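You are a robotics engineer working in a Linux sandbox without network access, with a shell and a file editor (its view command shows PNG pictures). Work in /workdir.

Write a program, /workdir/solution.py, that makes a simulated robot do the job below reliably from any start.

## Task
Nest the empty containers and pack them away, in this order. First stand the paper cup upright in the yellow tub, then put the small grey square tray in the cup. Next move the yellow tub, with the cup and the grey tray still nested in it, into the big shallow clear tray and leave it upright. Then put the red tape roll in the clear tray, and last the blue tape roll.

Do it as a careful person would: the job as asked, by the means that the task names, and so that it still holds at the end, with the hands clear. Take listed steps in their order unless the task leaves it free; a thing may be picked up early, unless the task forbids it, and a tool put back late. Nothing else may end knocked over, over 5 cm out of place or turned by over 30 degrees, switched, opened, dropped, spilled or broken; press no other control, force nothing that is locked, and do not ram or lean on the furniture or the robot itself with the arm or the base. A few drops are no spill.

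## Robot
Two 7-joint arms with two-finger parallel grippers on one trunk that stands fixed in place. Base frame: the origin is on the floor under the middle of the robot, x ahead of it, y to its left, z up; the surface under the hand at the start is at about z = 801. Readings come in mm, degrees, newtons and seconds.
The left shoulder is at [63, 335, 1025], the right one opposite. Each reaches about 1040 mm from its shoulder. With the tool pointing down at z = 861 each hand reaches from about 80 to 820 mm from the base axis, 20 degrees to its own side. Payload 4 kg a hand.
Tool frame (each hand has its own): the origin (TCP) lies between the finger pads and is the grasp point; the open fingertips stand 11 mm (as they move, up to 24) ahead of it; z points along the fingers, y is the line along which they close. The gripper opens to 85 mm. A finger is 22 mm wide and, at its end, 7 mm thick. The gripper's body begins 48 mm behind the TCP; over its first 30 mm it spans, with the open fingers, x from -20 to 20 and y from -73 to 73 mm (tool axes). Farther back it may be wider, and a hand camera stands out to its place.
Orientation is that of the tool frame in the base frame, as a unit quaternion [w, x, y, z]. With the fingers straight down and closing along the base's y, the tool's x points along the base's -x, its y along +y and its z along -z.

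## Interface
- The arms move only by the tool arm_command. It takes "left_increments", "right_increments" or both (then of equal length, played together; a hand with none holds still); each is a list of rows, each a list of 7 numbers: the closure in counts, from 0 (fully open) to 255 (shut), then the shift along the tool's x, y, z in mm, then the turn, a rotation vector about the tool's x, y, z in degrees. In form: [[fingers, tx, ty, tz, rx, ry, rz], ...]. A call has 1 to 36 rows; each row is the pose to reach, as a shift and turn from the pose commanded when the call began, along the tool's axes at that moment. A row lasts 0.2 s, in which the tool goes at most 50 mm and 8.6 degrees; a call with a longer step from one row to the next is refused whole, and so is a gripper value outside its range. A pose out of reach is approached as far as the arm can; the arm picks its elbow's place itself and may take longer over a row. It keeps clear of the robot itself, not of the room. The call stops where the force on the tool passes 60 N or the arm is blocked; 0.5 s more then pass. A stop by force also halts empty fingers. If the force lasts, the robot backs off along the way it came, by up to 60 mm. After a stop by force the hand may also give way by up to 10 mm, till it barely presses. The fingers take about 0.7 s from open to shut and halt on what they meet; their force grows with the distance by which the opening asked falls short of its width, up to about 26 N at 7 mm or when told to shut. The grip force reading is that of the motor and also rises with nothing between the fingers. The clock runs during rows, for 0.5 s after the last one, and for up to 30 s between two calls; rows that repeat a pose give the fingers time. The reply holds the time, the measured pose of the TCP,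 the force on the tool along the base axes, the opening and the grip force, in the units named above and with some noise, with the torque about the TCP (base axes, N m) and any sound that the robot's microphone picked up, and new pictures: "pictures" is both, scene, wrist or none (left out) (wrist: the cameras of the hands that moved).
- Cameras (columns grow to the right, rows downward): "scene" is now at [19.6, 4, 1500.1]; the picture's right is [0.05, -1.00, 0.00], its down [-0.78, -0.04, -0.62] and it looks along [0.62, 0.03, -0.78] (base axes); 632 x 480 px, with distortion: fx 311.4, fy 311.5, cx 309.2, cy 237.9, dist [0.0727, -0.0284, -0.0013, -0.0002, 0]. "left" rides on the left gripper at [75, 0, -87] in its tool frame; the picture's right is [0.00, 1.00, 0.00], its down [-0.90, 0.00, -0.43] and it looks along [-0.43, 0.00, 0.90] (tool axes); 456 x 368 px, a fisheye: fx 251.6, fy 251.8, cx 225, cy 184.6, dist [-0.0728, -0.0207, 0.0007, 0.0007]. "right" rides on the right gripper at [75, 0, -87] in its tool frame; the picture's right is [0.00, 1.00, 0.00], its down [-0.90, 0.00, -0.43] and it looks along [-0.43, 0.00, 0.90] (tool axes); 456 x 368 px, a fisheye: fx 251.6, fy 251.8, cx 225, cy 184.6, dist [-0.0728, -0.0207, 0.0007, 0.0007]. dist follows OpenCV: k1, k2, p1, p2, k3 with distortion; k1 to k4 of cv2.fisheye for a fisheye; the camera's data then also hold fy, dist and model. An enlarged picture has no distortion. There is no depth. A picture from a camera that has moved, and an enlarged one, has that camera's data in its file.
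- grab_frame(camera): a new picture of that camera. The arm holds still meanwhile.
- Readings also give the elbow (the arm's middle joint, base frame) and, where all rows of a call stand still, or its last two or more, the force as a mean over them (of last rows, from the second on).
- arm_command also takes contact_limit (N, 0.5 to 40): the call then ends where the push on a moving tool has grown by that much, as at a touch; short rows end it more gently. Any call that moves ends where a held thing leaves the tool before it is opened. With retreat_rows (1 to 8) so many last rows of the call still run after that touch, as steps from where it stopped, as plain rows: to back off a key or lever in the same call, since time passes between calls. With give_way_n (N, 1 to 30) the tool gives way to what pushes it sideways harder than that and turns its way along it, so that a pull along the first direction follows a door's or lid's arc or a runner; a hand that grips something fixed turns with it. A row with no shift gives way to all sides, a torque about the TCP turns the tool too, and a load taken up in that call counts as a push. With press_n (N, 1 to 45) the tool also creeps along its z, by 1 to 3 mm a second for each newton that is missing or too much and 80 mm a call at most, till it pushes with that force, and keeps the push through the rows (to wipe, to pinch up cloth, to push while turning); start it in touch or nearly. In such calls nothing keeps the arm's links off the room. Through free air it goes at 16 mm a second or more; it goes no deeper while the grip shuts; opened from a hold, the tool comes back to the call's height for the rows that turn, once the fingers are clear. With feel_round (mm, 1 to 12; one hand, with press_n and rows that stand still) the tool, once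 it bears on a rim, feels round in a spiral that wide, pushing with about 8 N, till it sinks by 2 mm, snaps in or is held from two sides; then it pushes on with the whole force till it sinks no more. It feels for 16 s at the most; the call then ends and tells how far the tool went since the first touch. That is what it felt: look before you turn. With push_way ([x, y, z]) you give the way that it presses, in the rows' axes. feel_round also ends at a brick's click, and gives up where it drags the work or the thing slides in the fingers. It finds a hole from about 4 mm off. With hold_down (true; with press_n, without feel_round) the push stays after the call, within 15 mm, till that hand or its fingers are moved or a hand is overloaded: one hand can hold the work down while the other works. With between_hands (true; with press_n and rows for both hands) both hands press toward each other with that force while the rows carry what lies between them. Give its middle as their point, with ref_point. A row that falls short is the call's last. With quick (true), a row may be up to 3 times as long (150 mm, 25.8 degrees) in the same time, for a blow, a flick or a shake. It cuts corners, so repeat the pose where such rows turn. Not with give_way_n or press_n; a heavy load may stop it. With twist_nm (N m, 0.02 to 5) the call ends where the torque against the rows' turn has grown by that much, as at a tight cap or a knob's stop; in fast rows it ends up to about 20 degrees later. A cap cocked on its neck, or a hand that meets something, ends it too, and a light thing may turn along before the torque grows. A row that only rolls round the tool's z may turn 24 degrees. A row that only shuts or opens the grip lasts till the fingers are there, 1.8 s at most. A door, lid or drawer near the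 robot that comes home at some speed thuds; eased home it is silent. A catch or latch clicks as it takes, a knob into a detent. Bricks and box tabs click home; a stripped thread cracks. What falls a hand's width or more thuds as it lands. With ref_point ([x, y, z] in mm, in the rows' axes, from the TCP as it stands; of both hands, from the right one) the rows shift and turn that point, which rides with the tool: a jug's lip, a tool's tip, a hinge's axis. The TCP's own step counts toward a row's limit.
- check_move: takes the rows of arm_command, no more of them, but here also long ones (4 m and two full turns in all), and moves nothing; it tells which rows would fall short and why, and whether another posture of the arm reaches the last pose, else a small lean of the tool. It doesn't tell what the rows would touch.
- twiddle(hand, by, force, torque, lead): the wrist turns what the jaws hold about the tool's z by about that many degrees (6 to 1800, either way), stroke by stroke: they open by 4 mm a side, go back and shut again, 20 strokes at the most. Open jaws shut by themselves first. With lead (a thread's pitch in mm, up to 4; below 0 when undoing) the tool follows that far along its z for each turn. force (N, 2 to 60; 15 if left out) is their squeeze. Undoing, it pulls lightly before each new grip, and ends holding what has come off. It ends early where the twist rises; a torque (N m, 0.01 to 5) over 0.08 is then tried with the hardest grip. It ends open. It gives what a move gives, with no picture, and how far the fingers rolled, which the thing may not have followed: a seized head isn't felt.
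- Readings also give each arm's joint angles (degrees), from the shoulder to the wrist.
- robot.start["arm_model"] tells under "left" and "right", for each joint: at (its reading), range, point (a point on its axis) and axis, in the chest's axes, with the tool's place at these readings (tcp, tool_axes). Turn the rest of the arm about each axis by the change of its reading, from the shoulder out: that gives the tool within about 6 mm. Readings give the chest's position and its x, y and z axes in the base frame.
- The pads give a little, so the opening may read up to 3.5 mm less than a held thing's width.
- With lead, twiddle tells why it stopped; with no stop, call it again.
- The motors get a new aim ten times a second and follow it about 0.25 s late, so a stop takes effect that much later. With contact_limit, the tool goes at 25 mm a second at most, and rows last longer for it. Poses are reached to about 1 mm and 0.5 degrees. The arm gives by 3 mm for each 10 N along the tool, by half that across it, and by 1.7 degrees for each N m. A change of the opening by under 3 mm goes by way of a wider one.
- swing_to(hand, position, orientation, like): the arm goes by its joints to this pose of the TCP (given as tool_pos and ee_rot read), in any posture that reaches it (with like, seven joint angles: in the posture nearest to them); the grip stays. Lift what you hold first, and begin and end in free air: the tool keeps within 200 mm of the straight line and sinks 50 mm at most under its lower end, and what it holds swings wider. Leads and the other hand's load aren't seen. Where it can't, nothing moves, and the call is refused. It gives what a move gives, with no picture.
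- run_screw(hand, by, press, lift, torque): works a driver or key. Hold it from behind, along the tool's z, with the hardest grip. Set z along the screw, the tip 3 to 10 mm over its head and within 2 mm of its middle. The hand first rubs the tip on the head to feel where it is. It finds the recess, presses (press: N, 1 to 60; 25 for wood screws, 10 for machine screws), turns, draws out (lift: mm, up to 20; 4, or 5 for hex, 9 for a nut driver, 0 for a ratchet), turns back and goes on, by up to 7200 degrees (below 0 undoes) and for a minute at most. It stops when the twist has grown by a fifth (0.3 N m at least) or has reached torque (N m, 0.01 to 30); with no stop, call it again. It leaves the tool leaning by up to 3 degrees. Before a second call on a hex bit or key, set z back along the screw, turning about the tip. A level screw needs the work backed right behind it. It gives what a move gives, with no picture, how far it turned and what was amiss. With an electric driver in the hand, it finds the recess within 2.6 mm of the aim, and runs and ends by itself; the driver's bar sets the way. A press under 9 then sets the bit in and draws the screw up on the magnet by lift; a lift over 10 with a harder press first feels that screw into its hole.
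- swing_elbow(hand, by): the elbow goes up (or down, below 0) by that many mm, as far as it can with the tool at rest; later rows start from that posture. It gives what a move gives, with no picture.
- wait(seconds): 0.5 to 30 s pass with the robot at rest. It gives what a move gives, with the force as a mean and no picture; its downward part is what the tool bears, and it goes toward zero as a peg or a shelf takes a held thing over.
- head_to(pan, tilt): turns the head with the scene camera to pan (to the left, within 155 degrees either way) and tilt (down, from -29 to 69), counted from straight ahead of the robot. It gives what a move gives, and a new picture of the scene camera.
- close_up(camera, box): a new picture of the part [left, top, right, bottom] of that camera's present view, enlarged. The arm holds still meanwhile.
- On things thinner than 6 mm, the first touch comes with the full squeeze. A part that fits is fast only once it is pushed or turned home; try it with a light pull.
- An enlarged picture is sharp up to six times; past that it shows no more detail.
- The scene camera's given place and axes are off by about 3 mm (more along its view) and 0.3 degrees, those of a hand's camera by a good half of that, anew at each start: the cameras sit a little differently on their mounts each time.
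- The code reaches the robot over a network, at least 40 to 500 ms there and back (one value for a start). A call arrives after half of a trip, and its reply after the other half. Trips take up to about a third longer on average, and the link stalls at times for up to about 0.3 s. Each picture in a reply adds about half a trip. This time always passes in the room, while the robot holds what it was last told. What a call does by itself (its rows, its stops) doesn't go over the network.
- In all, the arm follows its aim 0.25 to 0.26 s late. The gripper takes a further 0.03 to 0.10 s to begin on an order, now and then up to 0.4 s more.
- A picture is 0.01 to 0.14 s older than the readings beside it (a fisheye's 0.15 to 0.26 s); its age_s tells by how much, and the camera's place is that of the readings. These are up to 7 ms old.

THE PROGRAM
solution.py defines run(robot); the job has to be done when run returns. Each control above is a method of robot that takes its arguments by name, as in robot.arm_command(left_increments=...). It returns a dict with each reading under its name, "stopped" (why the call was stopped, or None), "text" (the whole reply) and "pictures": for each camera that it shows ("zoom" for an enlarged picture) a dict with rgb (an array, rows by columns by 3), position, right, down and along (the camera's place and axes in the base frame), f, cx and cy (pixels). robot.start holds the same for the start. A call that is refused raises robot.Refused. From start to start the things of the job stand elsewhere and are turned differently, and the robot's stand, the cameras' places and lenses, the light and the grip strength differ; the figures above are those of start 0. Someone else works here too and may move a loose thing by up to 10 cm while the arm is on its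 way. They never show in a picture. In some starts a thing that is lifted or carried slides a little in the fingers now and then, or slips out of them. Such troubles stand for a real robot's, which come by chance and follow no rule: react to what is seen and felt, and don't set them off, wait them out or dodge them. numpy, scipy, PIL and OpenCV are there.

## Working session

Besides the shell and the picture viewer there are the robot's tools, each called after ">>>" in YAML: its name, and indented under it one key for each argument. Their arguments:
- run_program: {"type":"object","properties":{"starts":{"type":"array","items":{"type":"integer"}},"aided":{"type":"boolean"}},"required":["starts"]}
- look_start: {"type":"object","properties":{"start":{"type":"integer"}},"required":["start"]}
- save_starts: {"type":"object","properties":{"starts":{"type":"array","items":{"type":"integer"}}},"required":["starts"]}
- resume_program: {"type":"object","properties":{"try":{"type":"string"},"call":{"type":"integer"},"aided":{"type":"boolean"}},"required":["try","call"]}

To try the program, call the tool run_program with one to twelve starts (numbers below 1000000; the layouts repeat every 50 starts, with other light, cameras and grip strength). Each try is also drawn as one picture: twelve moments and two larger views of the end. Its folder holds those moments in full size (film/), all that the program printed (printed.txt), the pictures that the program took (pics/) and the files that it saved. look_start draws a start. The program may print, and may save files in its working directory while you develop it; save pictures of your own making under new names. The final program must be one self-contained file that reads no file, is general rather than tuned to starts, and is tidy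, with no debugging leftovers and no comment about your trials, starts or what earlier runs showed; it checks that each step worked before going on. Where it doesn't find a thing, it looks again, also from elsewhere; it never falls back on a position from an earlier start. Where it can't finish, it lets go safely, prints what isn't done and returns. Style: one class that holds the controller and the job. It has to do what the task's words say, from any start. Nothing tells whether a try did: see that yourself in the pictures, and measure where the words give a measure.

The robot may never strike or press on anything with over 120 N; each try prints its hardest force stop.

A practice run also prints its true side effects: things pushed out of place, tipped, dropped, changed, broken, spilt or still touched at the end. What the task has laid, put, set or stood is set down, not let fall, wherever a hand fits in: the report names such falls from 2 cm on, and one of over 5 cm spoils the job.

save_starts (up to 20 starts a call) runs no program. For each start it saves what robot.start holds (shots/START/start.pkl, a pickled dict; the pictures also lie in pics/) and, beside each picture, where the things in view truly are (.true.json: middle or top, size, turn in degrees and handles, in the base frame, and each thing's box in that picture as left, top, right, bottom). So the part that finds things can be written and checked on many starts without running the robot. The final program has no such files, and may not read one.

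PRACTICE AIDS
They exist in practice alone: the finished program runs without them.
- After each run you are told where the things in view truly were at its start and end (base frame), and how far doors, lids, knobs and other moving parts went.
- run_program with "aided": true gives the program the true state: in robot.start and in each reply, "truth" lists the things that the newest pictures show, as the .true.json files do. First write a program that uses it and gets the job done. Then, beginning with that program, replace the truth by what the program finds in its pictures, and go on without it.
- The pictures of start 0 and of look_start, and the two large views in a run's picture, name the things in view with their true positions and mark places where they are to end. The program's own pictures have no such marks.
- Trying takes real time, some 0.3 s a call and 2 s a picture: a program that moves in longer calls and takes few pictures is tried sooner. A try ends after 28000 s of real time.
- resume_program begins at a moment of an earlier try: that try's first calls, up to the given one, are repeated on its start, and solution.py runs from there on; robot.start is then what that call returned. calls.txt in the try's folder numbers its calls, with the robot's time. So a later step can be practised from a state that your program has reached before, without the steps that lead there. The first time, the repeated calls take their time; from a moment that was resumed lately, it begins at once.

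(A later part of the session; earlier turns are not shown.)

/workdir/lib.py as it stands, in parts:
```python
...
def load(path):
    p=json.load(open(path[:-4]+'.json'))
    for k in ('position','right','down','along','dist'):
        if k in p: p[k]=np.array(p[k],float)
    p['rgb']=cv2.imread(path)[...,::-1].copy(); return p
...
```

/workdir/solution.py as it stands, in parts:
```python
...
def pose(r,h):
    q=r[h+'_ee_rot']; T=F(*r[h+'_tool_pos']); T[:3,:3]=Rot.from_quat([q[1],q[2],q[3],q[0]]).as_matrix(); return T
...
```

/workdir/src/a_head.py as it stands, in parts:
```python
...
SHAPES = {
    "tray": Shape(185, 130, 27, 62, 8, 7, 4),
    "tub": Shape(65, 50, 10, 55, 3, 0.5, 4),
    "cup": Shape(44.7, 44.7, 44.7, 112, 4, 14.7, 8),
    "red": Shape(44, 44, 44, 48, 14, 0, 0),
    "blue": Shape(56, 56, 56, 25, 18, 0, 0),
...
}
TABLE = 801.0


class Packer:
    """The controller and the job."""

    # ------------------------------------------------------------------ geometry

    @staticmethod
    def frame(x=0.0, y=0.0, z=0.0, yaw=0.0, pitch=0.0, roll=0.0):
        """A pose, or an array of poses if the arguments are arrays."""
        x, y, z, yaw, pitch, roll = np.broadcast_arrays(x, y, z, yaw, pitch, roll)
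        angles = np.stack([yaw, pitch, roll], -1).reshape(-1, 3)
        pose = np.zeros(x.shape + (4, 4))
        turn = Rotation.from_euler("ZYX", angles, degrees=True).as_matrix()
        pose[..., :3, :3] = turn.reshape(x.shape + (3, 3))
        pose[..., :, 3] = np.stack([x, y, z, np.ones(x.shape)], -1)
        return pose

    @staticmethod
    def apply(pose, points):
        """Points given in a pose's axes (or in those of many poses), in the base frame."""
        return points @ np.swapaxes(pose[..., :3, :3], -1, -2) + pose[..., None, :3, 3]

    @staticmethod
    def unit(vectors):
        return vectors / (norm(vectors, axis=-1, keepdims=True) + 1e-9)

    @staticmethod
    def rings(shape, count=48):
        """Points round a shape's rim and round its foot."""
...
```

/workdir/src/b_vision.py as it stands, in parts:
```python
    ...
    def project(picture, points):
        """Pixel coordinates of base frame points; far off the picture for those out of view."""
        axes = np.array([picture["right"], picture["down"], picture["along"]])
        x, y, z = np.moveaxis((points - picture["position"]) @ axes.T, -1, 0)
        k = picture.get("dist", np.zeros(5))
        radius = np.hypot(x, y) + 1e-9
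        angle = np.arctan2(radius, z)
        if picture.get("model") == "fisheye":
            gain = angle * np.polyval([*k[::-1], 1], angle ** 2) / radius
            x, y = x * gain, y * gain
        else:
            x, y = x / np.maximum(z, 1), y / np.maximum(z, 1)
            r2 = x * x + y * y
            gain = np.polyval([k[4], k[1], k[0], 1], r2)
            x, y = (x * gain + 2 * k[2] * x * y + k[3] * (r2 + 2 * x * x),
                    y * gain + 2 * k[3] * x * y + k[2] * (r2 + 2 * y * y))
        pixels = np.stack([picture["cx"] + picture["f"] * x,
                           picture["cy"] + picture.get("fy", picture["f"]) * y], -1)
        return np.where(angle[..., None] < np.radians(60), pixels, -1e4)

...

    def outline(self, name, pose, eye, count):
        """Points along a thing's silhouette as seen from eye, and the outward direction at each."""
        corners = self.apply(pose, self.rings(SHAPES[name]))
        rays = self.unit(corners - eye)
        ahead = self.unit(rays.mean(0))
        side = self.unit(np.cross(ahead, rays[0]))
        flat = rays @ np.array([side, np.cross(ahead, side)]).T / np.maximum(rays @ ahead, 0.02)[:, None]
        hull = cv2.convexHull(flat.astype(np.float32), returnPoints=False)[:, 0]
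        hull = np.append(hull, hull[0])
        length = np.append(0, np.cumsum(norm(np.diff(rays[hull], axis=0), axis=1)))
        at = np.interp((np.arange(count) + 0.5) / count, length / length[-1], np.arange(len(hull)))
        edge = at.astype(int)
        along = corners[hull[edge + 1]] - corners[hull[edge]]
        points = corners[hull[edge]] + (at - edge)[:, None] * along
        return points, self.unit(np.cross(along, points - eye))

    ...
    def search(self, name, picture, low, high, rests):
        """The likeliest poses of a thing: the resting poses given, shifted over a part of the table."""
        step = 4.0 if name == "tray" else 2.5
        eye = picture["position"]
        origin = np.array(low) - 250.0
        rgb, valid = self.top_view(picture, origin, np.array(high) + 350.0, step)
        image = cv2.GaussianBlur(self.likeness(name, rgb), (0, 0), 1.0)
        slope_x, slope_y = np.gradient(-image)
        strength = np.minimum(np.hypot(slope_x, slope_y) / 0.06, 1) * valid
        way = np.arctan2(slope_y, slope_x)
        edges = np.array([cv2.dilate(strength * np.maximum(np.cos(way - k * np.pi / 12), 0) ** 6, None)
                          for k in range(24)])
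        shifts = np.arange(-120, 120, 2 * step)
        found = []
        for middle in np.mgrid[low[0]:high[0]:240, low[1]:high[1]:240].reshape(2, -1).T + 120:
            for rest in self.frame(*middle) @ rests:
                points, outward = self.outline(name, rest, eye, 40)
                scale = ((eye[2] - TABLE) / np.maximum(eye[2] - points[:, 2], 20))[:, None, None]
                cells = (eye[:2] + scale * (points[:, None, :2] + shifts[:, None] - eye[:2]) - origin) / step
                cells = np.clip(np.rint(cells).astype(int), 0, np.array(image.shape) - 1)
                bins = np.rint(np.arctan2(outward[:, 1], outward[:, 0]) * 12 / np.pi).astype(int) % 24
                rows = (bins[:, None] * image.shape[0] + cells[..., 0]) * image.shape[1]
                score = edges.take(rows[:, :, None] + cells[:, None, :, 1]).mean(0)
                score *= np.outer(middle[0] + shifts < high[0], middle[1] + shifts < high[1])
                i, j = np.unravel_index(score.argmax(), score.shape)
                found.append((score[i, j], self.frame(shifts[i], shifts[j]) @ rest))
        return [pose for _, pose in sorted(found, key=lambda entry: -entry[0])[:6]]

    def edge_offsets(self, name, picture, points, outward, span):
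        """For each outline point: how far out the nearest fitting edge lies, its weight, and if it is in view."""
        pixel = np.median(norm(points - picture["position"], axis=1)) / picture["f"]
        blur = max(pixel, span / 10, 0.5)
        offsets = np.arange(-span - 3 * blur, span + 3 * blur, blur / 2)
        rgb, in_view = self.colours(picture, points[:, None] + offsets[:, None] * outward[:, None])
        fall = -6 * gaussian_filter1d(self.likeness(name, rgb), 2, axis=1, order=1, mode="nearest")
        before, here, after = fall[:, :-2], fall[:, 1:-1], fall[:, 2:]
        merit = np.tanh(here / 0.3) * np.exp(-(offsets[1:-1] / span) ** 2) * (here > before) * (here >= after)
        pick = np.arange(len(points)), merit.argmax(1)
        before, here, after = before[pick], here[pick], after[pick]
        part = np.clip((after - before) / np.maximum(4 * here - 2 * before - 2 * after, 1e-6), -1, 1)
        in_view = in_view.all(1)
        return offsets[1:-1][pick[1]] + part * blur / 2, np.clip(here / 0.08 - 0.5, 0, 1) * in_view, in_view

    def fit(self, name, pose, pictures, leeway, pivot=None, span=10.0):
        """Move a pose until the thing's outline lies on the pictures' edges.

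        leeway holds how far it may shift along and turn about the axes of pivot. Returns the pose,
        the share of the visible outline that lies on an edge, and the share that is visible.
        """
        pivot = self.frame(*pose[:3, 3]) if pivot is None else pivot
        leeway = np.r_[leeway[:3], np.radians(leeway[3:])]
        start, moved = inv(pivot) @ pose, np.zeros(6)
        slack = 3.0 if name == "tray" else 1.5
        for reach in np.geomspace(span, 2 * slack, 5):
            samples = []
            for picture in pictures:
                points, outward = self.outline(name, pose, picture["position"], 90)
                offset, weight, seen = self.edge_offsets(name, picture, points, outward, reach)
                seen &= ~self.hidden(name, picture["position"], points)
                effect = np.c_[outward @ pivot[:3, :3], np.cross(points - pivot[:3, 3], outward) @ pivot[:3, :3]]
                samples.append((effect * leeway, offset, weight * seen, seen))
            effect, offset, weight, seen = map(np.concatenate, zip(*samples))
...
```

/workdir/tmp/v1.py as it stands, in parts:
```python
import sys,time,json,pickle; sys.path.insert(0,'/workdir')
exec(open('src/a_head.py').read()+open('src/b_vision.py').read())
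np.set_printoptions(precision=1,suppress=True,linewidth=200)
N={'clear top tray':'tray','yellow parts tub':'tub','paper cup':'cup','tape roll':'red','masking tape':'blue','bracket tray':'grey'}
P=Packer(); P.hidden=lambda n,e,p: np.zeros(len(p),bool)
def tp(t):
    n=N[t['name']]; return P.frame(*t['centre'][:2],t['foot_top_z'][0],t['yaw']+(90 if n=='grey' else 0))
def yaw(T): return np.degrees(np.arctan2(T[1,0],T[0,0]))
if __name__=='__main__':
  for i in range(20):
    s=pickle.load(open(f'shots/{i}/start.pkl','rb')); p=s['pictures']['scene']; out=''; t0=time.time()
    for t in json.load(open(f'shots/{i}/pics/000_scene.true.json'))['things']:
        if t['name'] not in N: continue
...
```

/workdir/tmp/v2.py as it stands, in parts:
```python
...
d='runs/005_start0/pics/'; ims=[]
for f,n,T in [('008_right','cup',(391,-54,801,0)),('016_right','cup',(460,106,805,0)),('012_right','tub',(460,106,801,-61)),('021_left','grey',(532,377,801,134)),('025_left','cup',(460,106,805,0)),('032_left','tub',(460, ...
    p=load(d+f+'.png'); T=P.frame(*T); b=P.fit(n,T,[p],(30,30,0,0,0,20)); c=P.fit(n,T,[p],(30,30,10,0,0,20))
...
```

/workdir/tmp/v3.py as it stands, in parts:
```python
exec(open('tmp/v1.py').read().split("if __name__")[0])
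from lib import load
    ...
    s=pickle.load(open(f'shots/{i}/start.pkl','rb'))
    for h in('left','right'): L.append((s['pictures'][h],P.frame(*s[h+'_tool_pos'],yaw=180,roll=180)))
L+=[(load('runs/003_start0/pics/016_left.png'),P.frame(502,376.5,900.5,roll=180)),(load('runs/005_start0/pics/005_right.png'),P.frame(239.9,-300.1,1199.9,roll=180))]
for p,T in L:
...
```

View /workdir/tmp/a.png

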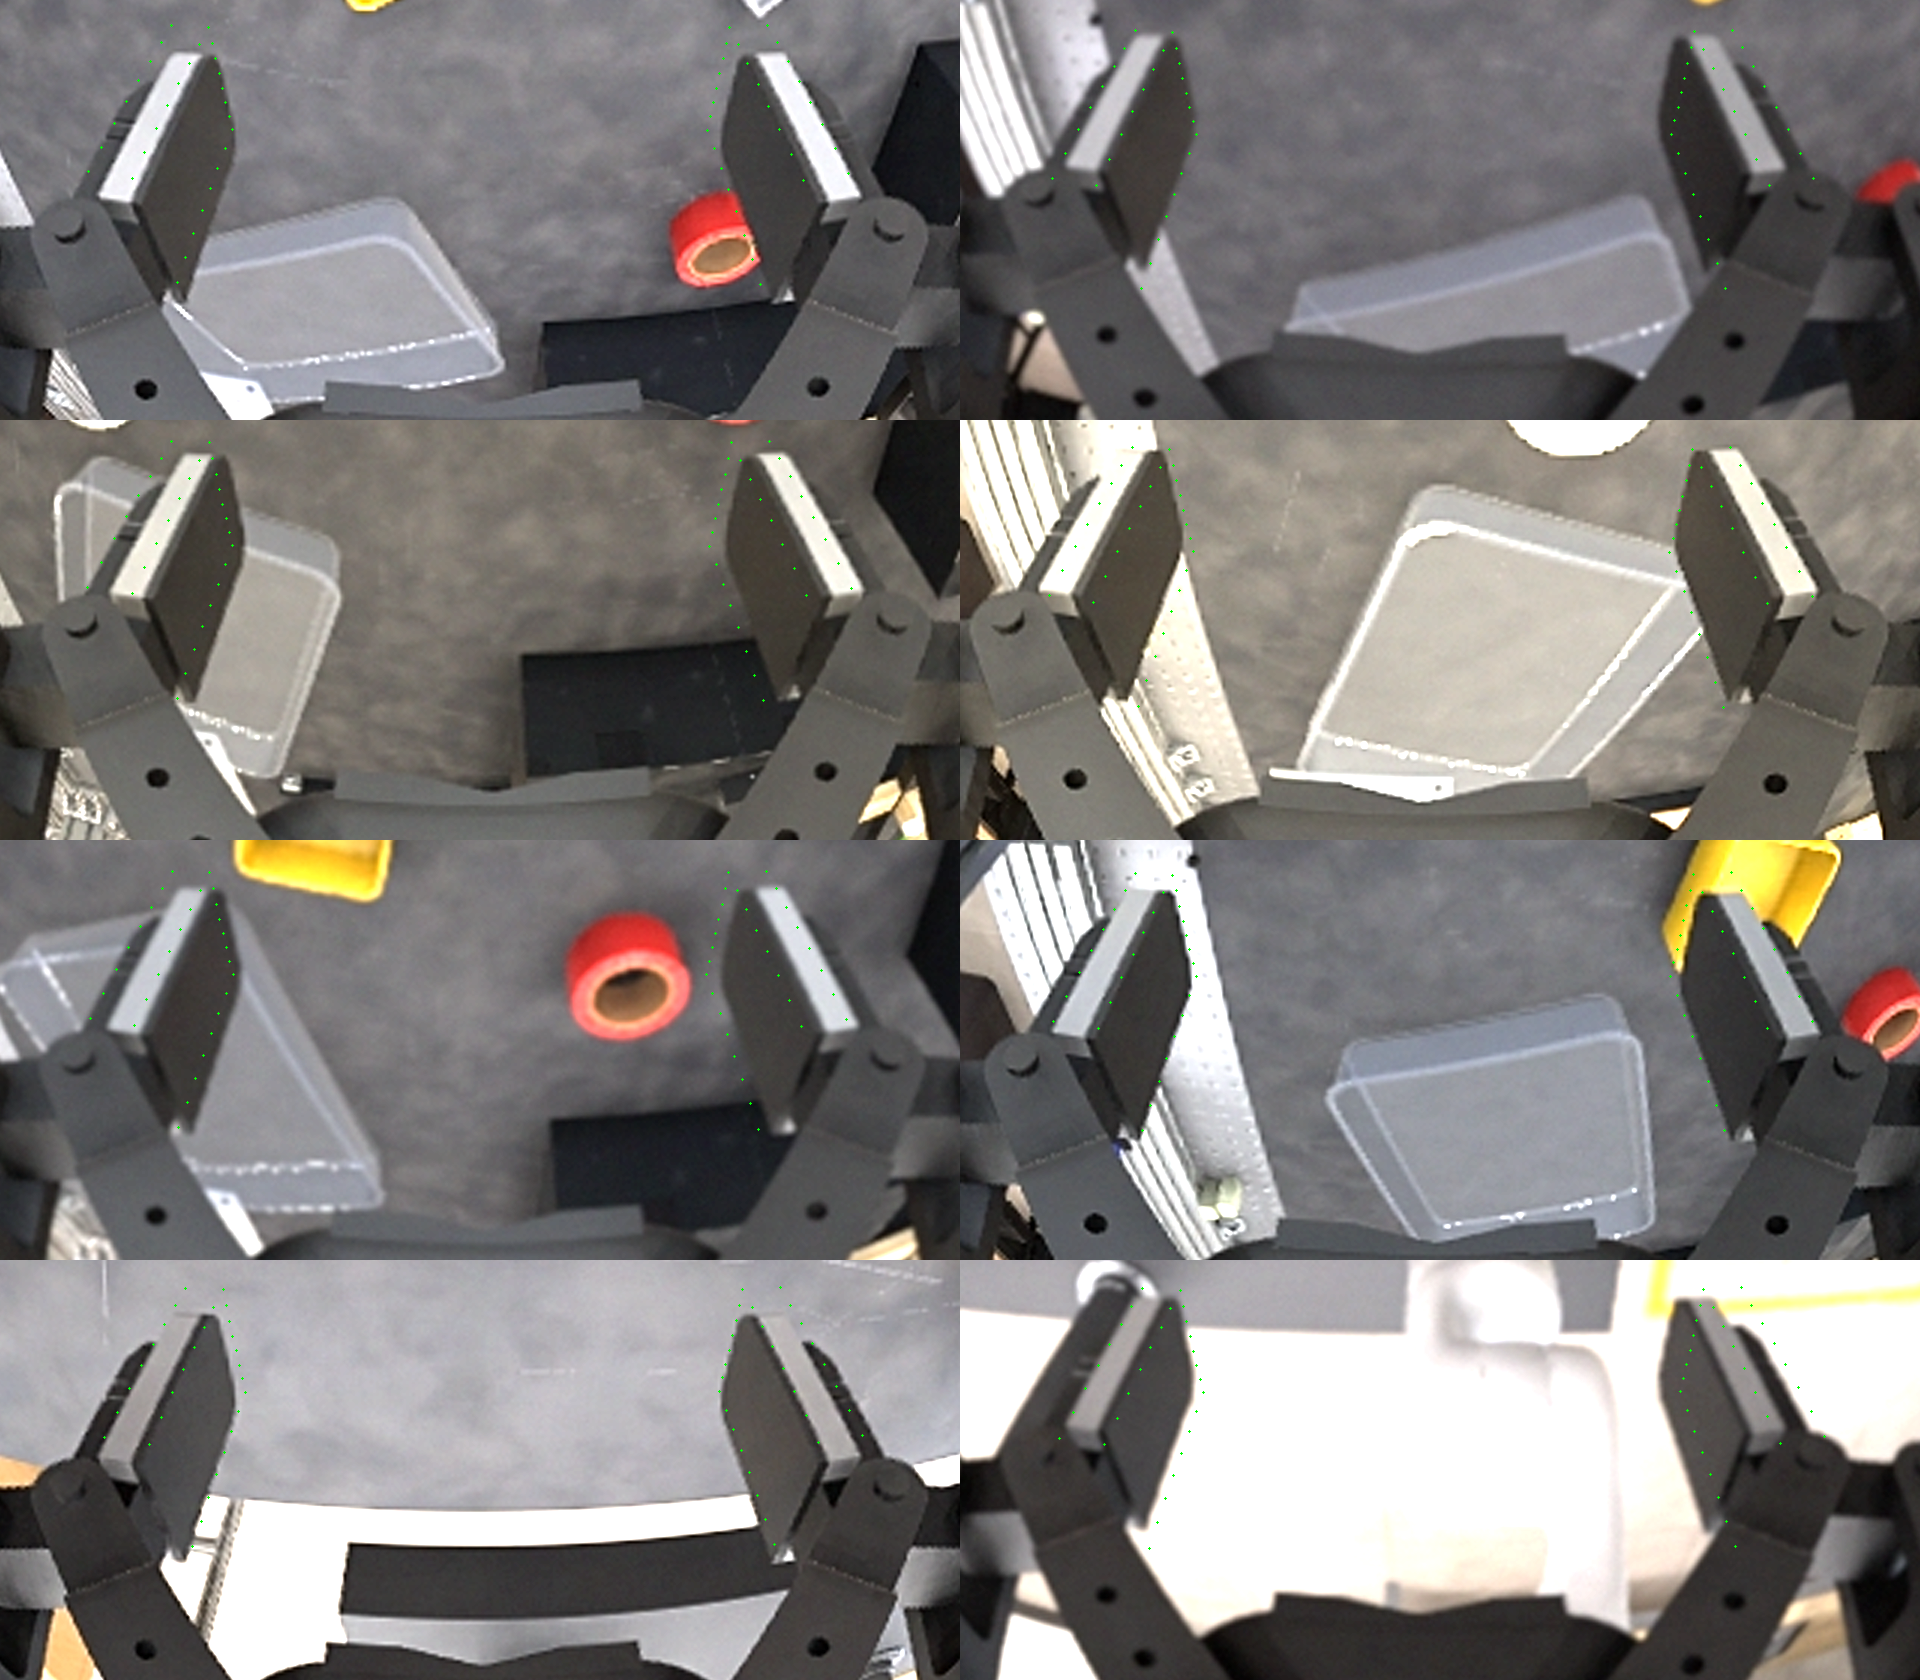

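```bash
cd /workdir && python3 - <<'EOF'
import re
s=open('src/b_vision.py').read()
a=s.index('    @staticmethod\n    def likeness'); b=s.index('    def outline')
s=s[:a]+'''    @staticmethod
    def likeness(name, rgb):
        """A measure of colour that is higher on the named thing than round it, and the scale for it."""
        red, green, blue = np.moveaxis(rgb, -1, 0)
        level = np.maximum(np.maximum(red, green), blue) + 20
        if name == "tub":
            return np.maximum(np.minimum(red, 2.5 * green - red) - blue - 0.15 * level, 0), level
        if name == "red":
            return np.maximum(red - green - np.abs(green - blue) - 0.05 * level, 0), level
        if name == "blue":
            return np.maximum(blue - red - 0.12 * level, 0), level
        return blue, blue + 20

'''+s[b:]
s=s.replace('''        corners = self.apply(pose, self.rings(SHAPES[name]))
''','''        if name == "pads":
            start, end, darker = np.concatenate([PAD_EDGES, PAD_EDGES * (1, -1, 1)]).transpose(1, 0, 2)
            points = self.apply(pose, np.linspace(start, end, count // len(start)))
            outward = self.unit(np.cross((end - start) @ pose[:3, :3].T, points - eye))
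            outward *= np.sign((outward * (darker @ pose[:3, :3].T)).sum(-1, keepdims=True))
            return points.reshape(-1, 3), outward.reshape(-1, 3)
        corners = self.apply(pose, self.rings(SHAPES[name]))
''')
s=s.replace('''        image = cv2.GaussianBlur(self.likeness(name, rgb), (0, 0), 1.0)
        slope_x, slope_y = np.gradient(-image)
''','''        image, level = (cv2.GaussianBlur(part, (0, 0), 1.0) for part in self.likeness(name, rgb))
        slope_x, slope_y = np.gradient(-image) / level
''')
s=s.replace('''        fall = -6 * gaussian_filter1d(self.likeness(name, rgb), 2, axis=1, order=1, mode="nearest")
        before, here, after = fall[:, :-2], fall[:, 1:-1], fall[:, 2:]
        merit = np.tanh(here / 0.3)''','''        value, level = self.likeness(name, rgb)
        fall = -6 * gaussian_filter1d(value, 2, axis=1, order=1, mode="nearest")
        before, here, after = fall[:, :-2], fall[:, 1:-1], fall[:, 2:]
        contrast = here / level[:, 1:-1]
        merit = np.tanh(contrast / 0.25)''')
s=s.replace('''        return offsets[1:-1][pick[1]] + part * blur / 2, np.clip(here / 0.08 - 0.5, 0, 1) * in_view, in_view
''','''        weight = np.clip(contrast[pick] / 0.08 - 0.5, 0, 1) * in_view * (merit[pick] > 0)
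        return offsets[1:-1][pick[1]] + part * blur / 2, weight, in_view
''')
s=s.replace('''        slack = 3.0 if name == "tray" else 1.5
''','''        pixel = min(norm(pose[:3, 3] - picture["position"]) / picture["f"] for picture in pictures)
        slack = pixel + {"tray": 3.0, "pads": 0.5}.get(name, 1.3)
''')
open('src/b_vision.py','w').write(s)
s=open('src/a_head.py').read()
s=s.replace('TABLE = 801.0\n','''TABLE = 801.0

# Edges of an open finger's pad in tool axes: start, end and the way to the darker side.
PAD_EDGES = np.array([
    [(11, 43.9, -20), (11, 43.9, 4), (0, -1, 0)],
    [(11, 49.5, -20), (11, 49.5, -4), (0, 1, 0)],
    [(-11, 42.6, -20), (-11, 42.6, 4), (1, 0, 0)],
    [(-7, 42.6, 11), (7, 42.6, 11), (0, 0, -1)],
])
''')
open('src/a_head.py','w').write(s)
EOF
cat > tmp/v4.py <<'EOF'
exec(open('tmp/v1.py').read().split("if __name__")[0])
from lib import load
np.set_printoptions(precision=2)
def tool(s,h):
    q=s[h+'_ee_rot']; T=P.frame(*s[h+'_tool_pos']); T[:3,:3]=Rotation.from_quat(q[1:]+q[:1]).as_matrix(); return T
D=[];RES=[];E0=[];E1=[];mount={}
for i in range(20):
    s=pickle.load(open(f'shots/{i}/start.pkl','rb')); out=''
    for h in('left','right'):
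      p=s['pictures'][h]; T=tool(s,h)
      b=P.fit('pads',T,[p],(5,5,5,0,0,0),span=6); m=(inv(b[0])@np.r_[p['position'],1])[:3]; D.append(m); mount[i,h]=m
      pts,o=P.outline('pads',b[0],p['position'],88); off,w,_=P.edge_offsets('pads',p,pts,o,2); RES.append(np.median(off.reshape(11,8),0))
      p2=dict(p,position=P.apply(T,m[None])[0])
      for t in json.load(open(f'shots/{i}/pics/000_scene.true.json'))['things']:
        if N.get(t['name']) not in('cup','tub'): continue
        n=N[t['name']]; Tt=tp(t)
        E0.append(P.fit(n,Tt,[p],(30,30,0,0,0,20))[0][:2,3]-Tt[:2,3]); E1.append(P.fit(n,Tt,[p2],(30,30,0,0,0,20))[0][:2,3]-Tt[:2,3])
      out+=f" {h} {m} q{b[1]:.2f} {E0[-1]} {E1[-1]}"
    print(i,out)
print(np.mean(D,0),np.std(D,0),np.median(RES,0),np.std(RES,0)); print(np.mean(E0,0),np.std(E0,0),np.mean(E1,0),np.std(E1,0))
d='runs/005_start0/pics/'
for f,n,T,tp_ in [('008_right','cup',(391,-54,801,0),(420.3,-86.2,964.9)),('016_right','cup',(460,106,805,0),(488.9,76.8,1029.3)),('012_right','tub',(460,106,801,-61),(490,76.9,988)),('021_left','grey',(532,377,801,134),(515.7,362.3,880)),('025_left','cup',(460,106,805,0),(452.2,93.9,985.7)),('032_left','tub',(460,106,801,-61),(395.9,120.6,909)),('032_left','cup',(462,102,805,0),(395.9,120.6,909)),('036_left','tray',(946,-34,801,113),(825,-5,942.8)),('040_left','tray',(946,-34,801,113),(823.8,-4.7,954.1)),('044_left','red',(820,390,801,0),(818.3,355.7,880))]:
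    p=load(d+f+'.png'); T=P.frame(*T); y=p['right']; z=0.9025*p['along']-0.4306*p['down']; R=np.array([np.cross(y,z),y,z]).T
    p['position']=np.array(tp_)+R@mount[0,f[4:]]
    b=P.fit(n,T,[p],(30,30,0,0,0,20)); c=P.fit(n,T,[p],(30,30,10,0,0,20))
    print(f,n,b[0][:3,3]-T[:3,3],round(yaw(b[0])-yaw(T),1),round(b[1],2),round(b[2],2),'free z',c[0][:3,3]-T[:3,3],round(c[1],2))
EOF
python3 tmp/v4.py
```

```text
0  left [ 76.32  -0.2  -85.3 ] q0.98 [ 2.92 -0.25] [ 0.38 -1.71] right [ 77.81   2.11 -92.48] q1.00 [ 1.1  -3.51] [0.47 0.26]
1  left [ 74.21   1.7  -86.5 ] q1.00 [ 0.76 -4.13] [ 0.51 -1.37] right [ 74.64   0.23 -86.74] q0.99 [-0.52  1.26] [-1.    1.44]
2  left [ 74.83  -1.58 -88.24] q0.95 [1.34 2.51] [ 0.61 -0.27] right [ 72.24   1.49 -85.94] q1.00 [-2.93 -0.11] [-0.57 -0.19]
3  left [ 75.37   0.21 -87.81] q0.99 [2.31 0.02] [ 1.51 -1.3 ] right [ 76.35   2.32 -87.18] q0.96 [ 1.76 -0.  ] [0.9 1.7]
4  left [ 74.14  -0.   -91.21] q1.00 [-2.2   0.53] [-0.34 -1.46] right [ 76.18  -0.9  -87.67] q1.00 [1.72 2.53] [0.34 1.24]
5  left [ 74.63   0.46 -88.13] q1.00 [ 0.46 -2.95] [ 1.47 -1.85] right [ 74.04   0.3  -88.65] q1.00 [-1.47 -1.2 ] [-0.02 -0.02]
6  left [ 76.35   1.51 -89.05] q0.94 [ 2.61 -2.28] [ 1.25 -2.47] right [ 73.16   1.19 -83.82] q1.00 [-0.65  1.62] [0.09 0.59]
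7  left [ 76.47  -0.92 -89.15] q1.00 [2.27 2.08] [ 1.6  -1.09] right [ 73.35  -0.9  -85.48] q1.00 [-0.27  2.64] [0.5 0.9]
8  left [ 76.59  -1.01 -87.15] q0.96 [1.36 1.97] [ 0.32 -0.21] right [ 75.44   0.09 -84.98] q1.00 [6.1  3.49] [5.27 1.99]
9  left [ 76.18  -0.18 -85.64] q1.00 [1.66 0.04] [ 0.19 -0.24] right [ 74.42   1.66 -86.32] q0.96 [-0.51  0.24] [0.13 1.18]
10  left [ 72.27   0.66 -86.5 ] q1.00 [-5.12 -2.75] [-1.55 -1.87] right [ 74.39  -0.39 -84.78] q1.00 [-0.74  1.73] [-0.56  0.89]
11  left [ 74.58  -0.39 -86.41] q1.00 [0.46 0.32] [-0.17 -1.3 ] right [ 75.68  -0.33 -87.52] q1.00 [-0.12  1.68] [-0.7   0.55]
12  left [ 75.46   1.62 -86.12] q1.00 [ 1.94 -2.95] [ 0.25 -1.56] right [ 74.25   0.17 -87.74] q0.99 [-1.38 -0.4 ] [-0.35 -0.77]
13  left [ 73.46  -1.14 -86.84] q0.97 [-0.91 -1.03] [-0.52 -1.01] right [ 72.76  -0.48 -85.45] q1.00 [-1.87 -0.05] [-0.91 -1.07]
14  left [ 73.81  -0.68 -84.72] q0.93 [-2.59 -0.74] [-0.66 -0.96] right [ 72.18  -0.04 -86.05] q1.00 [-3.71 -1.26] [-0.47 -1.76]
15  left [ 73.38  -0.74 -84.56] q0.93 [-3.33 -0.53] [-1.01 -0.71] right [ 74.87  -0.21 -89.87] q1.00 [-1.5  -1.99] [ 0.01 -1.36]
16  left [ 75.74   0.8  -88.78] q0.92 [-1.01 -0.88] [-0.31 -1.04] right [ 75.83   0.28 -87.6 ] q1.00 [ 1.1  -0.04] [0.9  0.34]
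17  left [ 76.37   2.86 -90.58] q1.00 [-1.02 -1.66] [ 0.15 -0.26] right [ 75.11   1.65 -90.13] q1.00 [-2.9  -1.71] [-1.27  1.45]
18  left [ 75.37   1.15 -86.47] q1.00 [ 2.17 -3.64] [ 2.51 -2.01] right [ 69.74   1.43 -81.52] q1.00 [-2.54  1.  ] [1.24 1.06]
19  left [ 73.23   1.23 -86.73] q1.00 [-2.29 -3.77] [ 0.55 -2.5 ] right [ 76.5    1.05 -90.42] q0.98 [-0.6  -2.76] [-0.17 -0.11]
[ 74.69   0.4  -87.16] [1.57 1.06 2.14] [-0.19 -0.17  0.05 -0.02 -0.13 -0.22  0.1   0.02] [0.04 0.05 0.06 0.06 0.05 0.03 0.04 0.07]
[-0.68 -0.73] [2.11 2.06] [-0.19 -0.69] [1.12 1.14]
008_right cup [-0.03  0.62  0.  ] 1.2 0.8 1.0 free z [1.25 0.58 2.48] 0.82
016_right cup [-0.63 -0.68  0.  ] 0.4 0.91 1.0 free z [ 1.23 -0.41  4.13] 0.94
012_right tub [-0.56  0.62  0.  ] 0.4 0.67 1.0 free z [-0.58  0.62 -0.11] 0.67
021_left grey [-0.19 -0.52  0.  ] 0.0 0.86 1.0 free z [-0.88  0.81 -3.23] 0.88
025_left cup [-0.7  -3.79  0.  ] 0.1 0.84 1.0 free z [-0.36 -3.93  1.54] 0.85
032_left tub [ 2.05 -2.51  0.  ] 0.3 0.46 1.0 free z [ 1.8  -1.83 -2.75] 0.49
032_left cup [ 0.38 -0.31  0.  ] 2.3 0.98 1.0 free z [ 0.82 -0.38 -1.01] 0.99
036_left tray [ 6.94 -5.52  0.  ] -4.1 0.55 1.0 free z [ 2.68 -3.64  3.12] 0.53
040_left tray [0.26 4.68 0.  ] -2.9 0.6 1.0 free z [-2.85  0.82  6.46] 0.84
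044_left red [ 1.46 -0.38  0.  ] -6.7 0.66 1.0 free z [ 0.22 -0.43  4.21] 0.79
```

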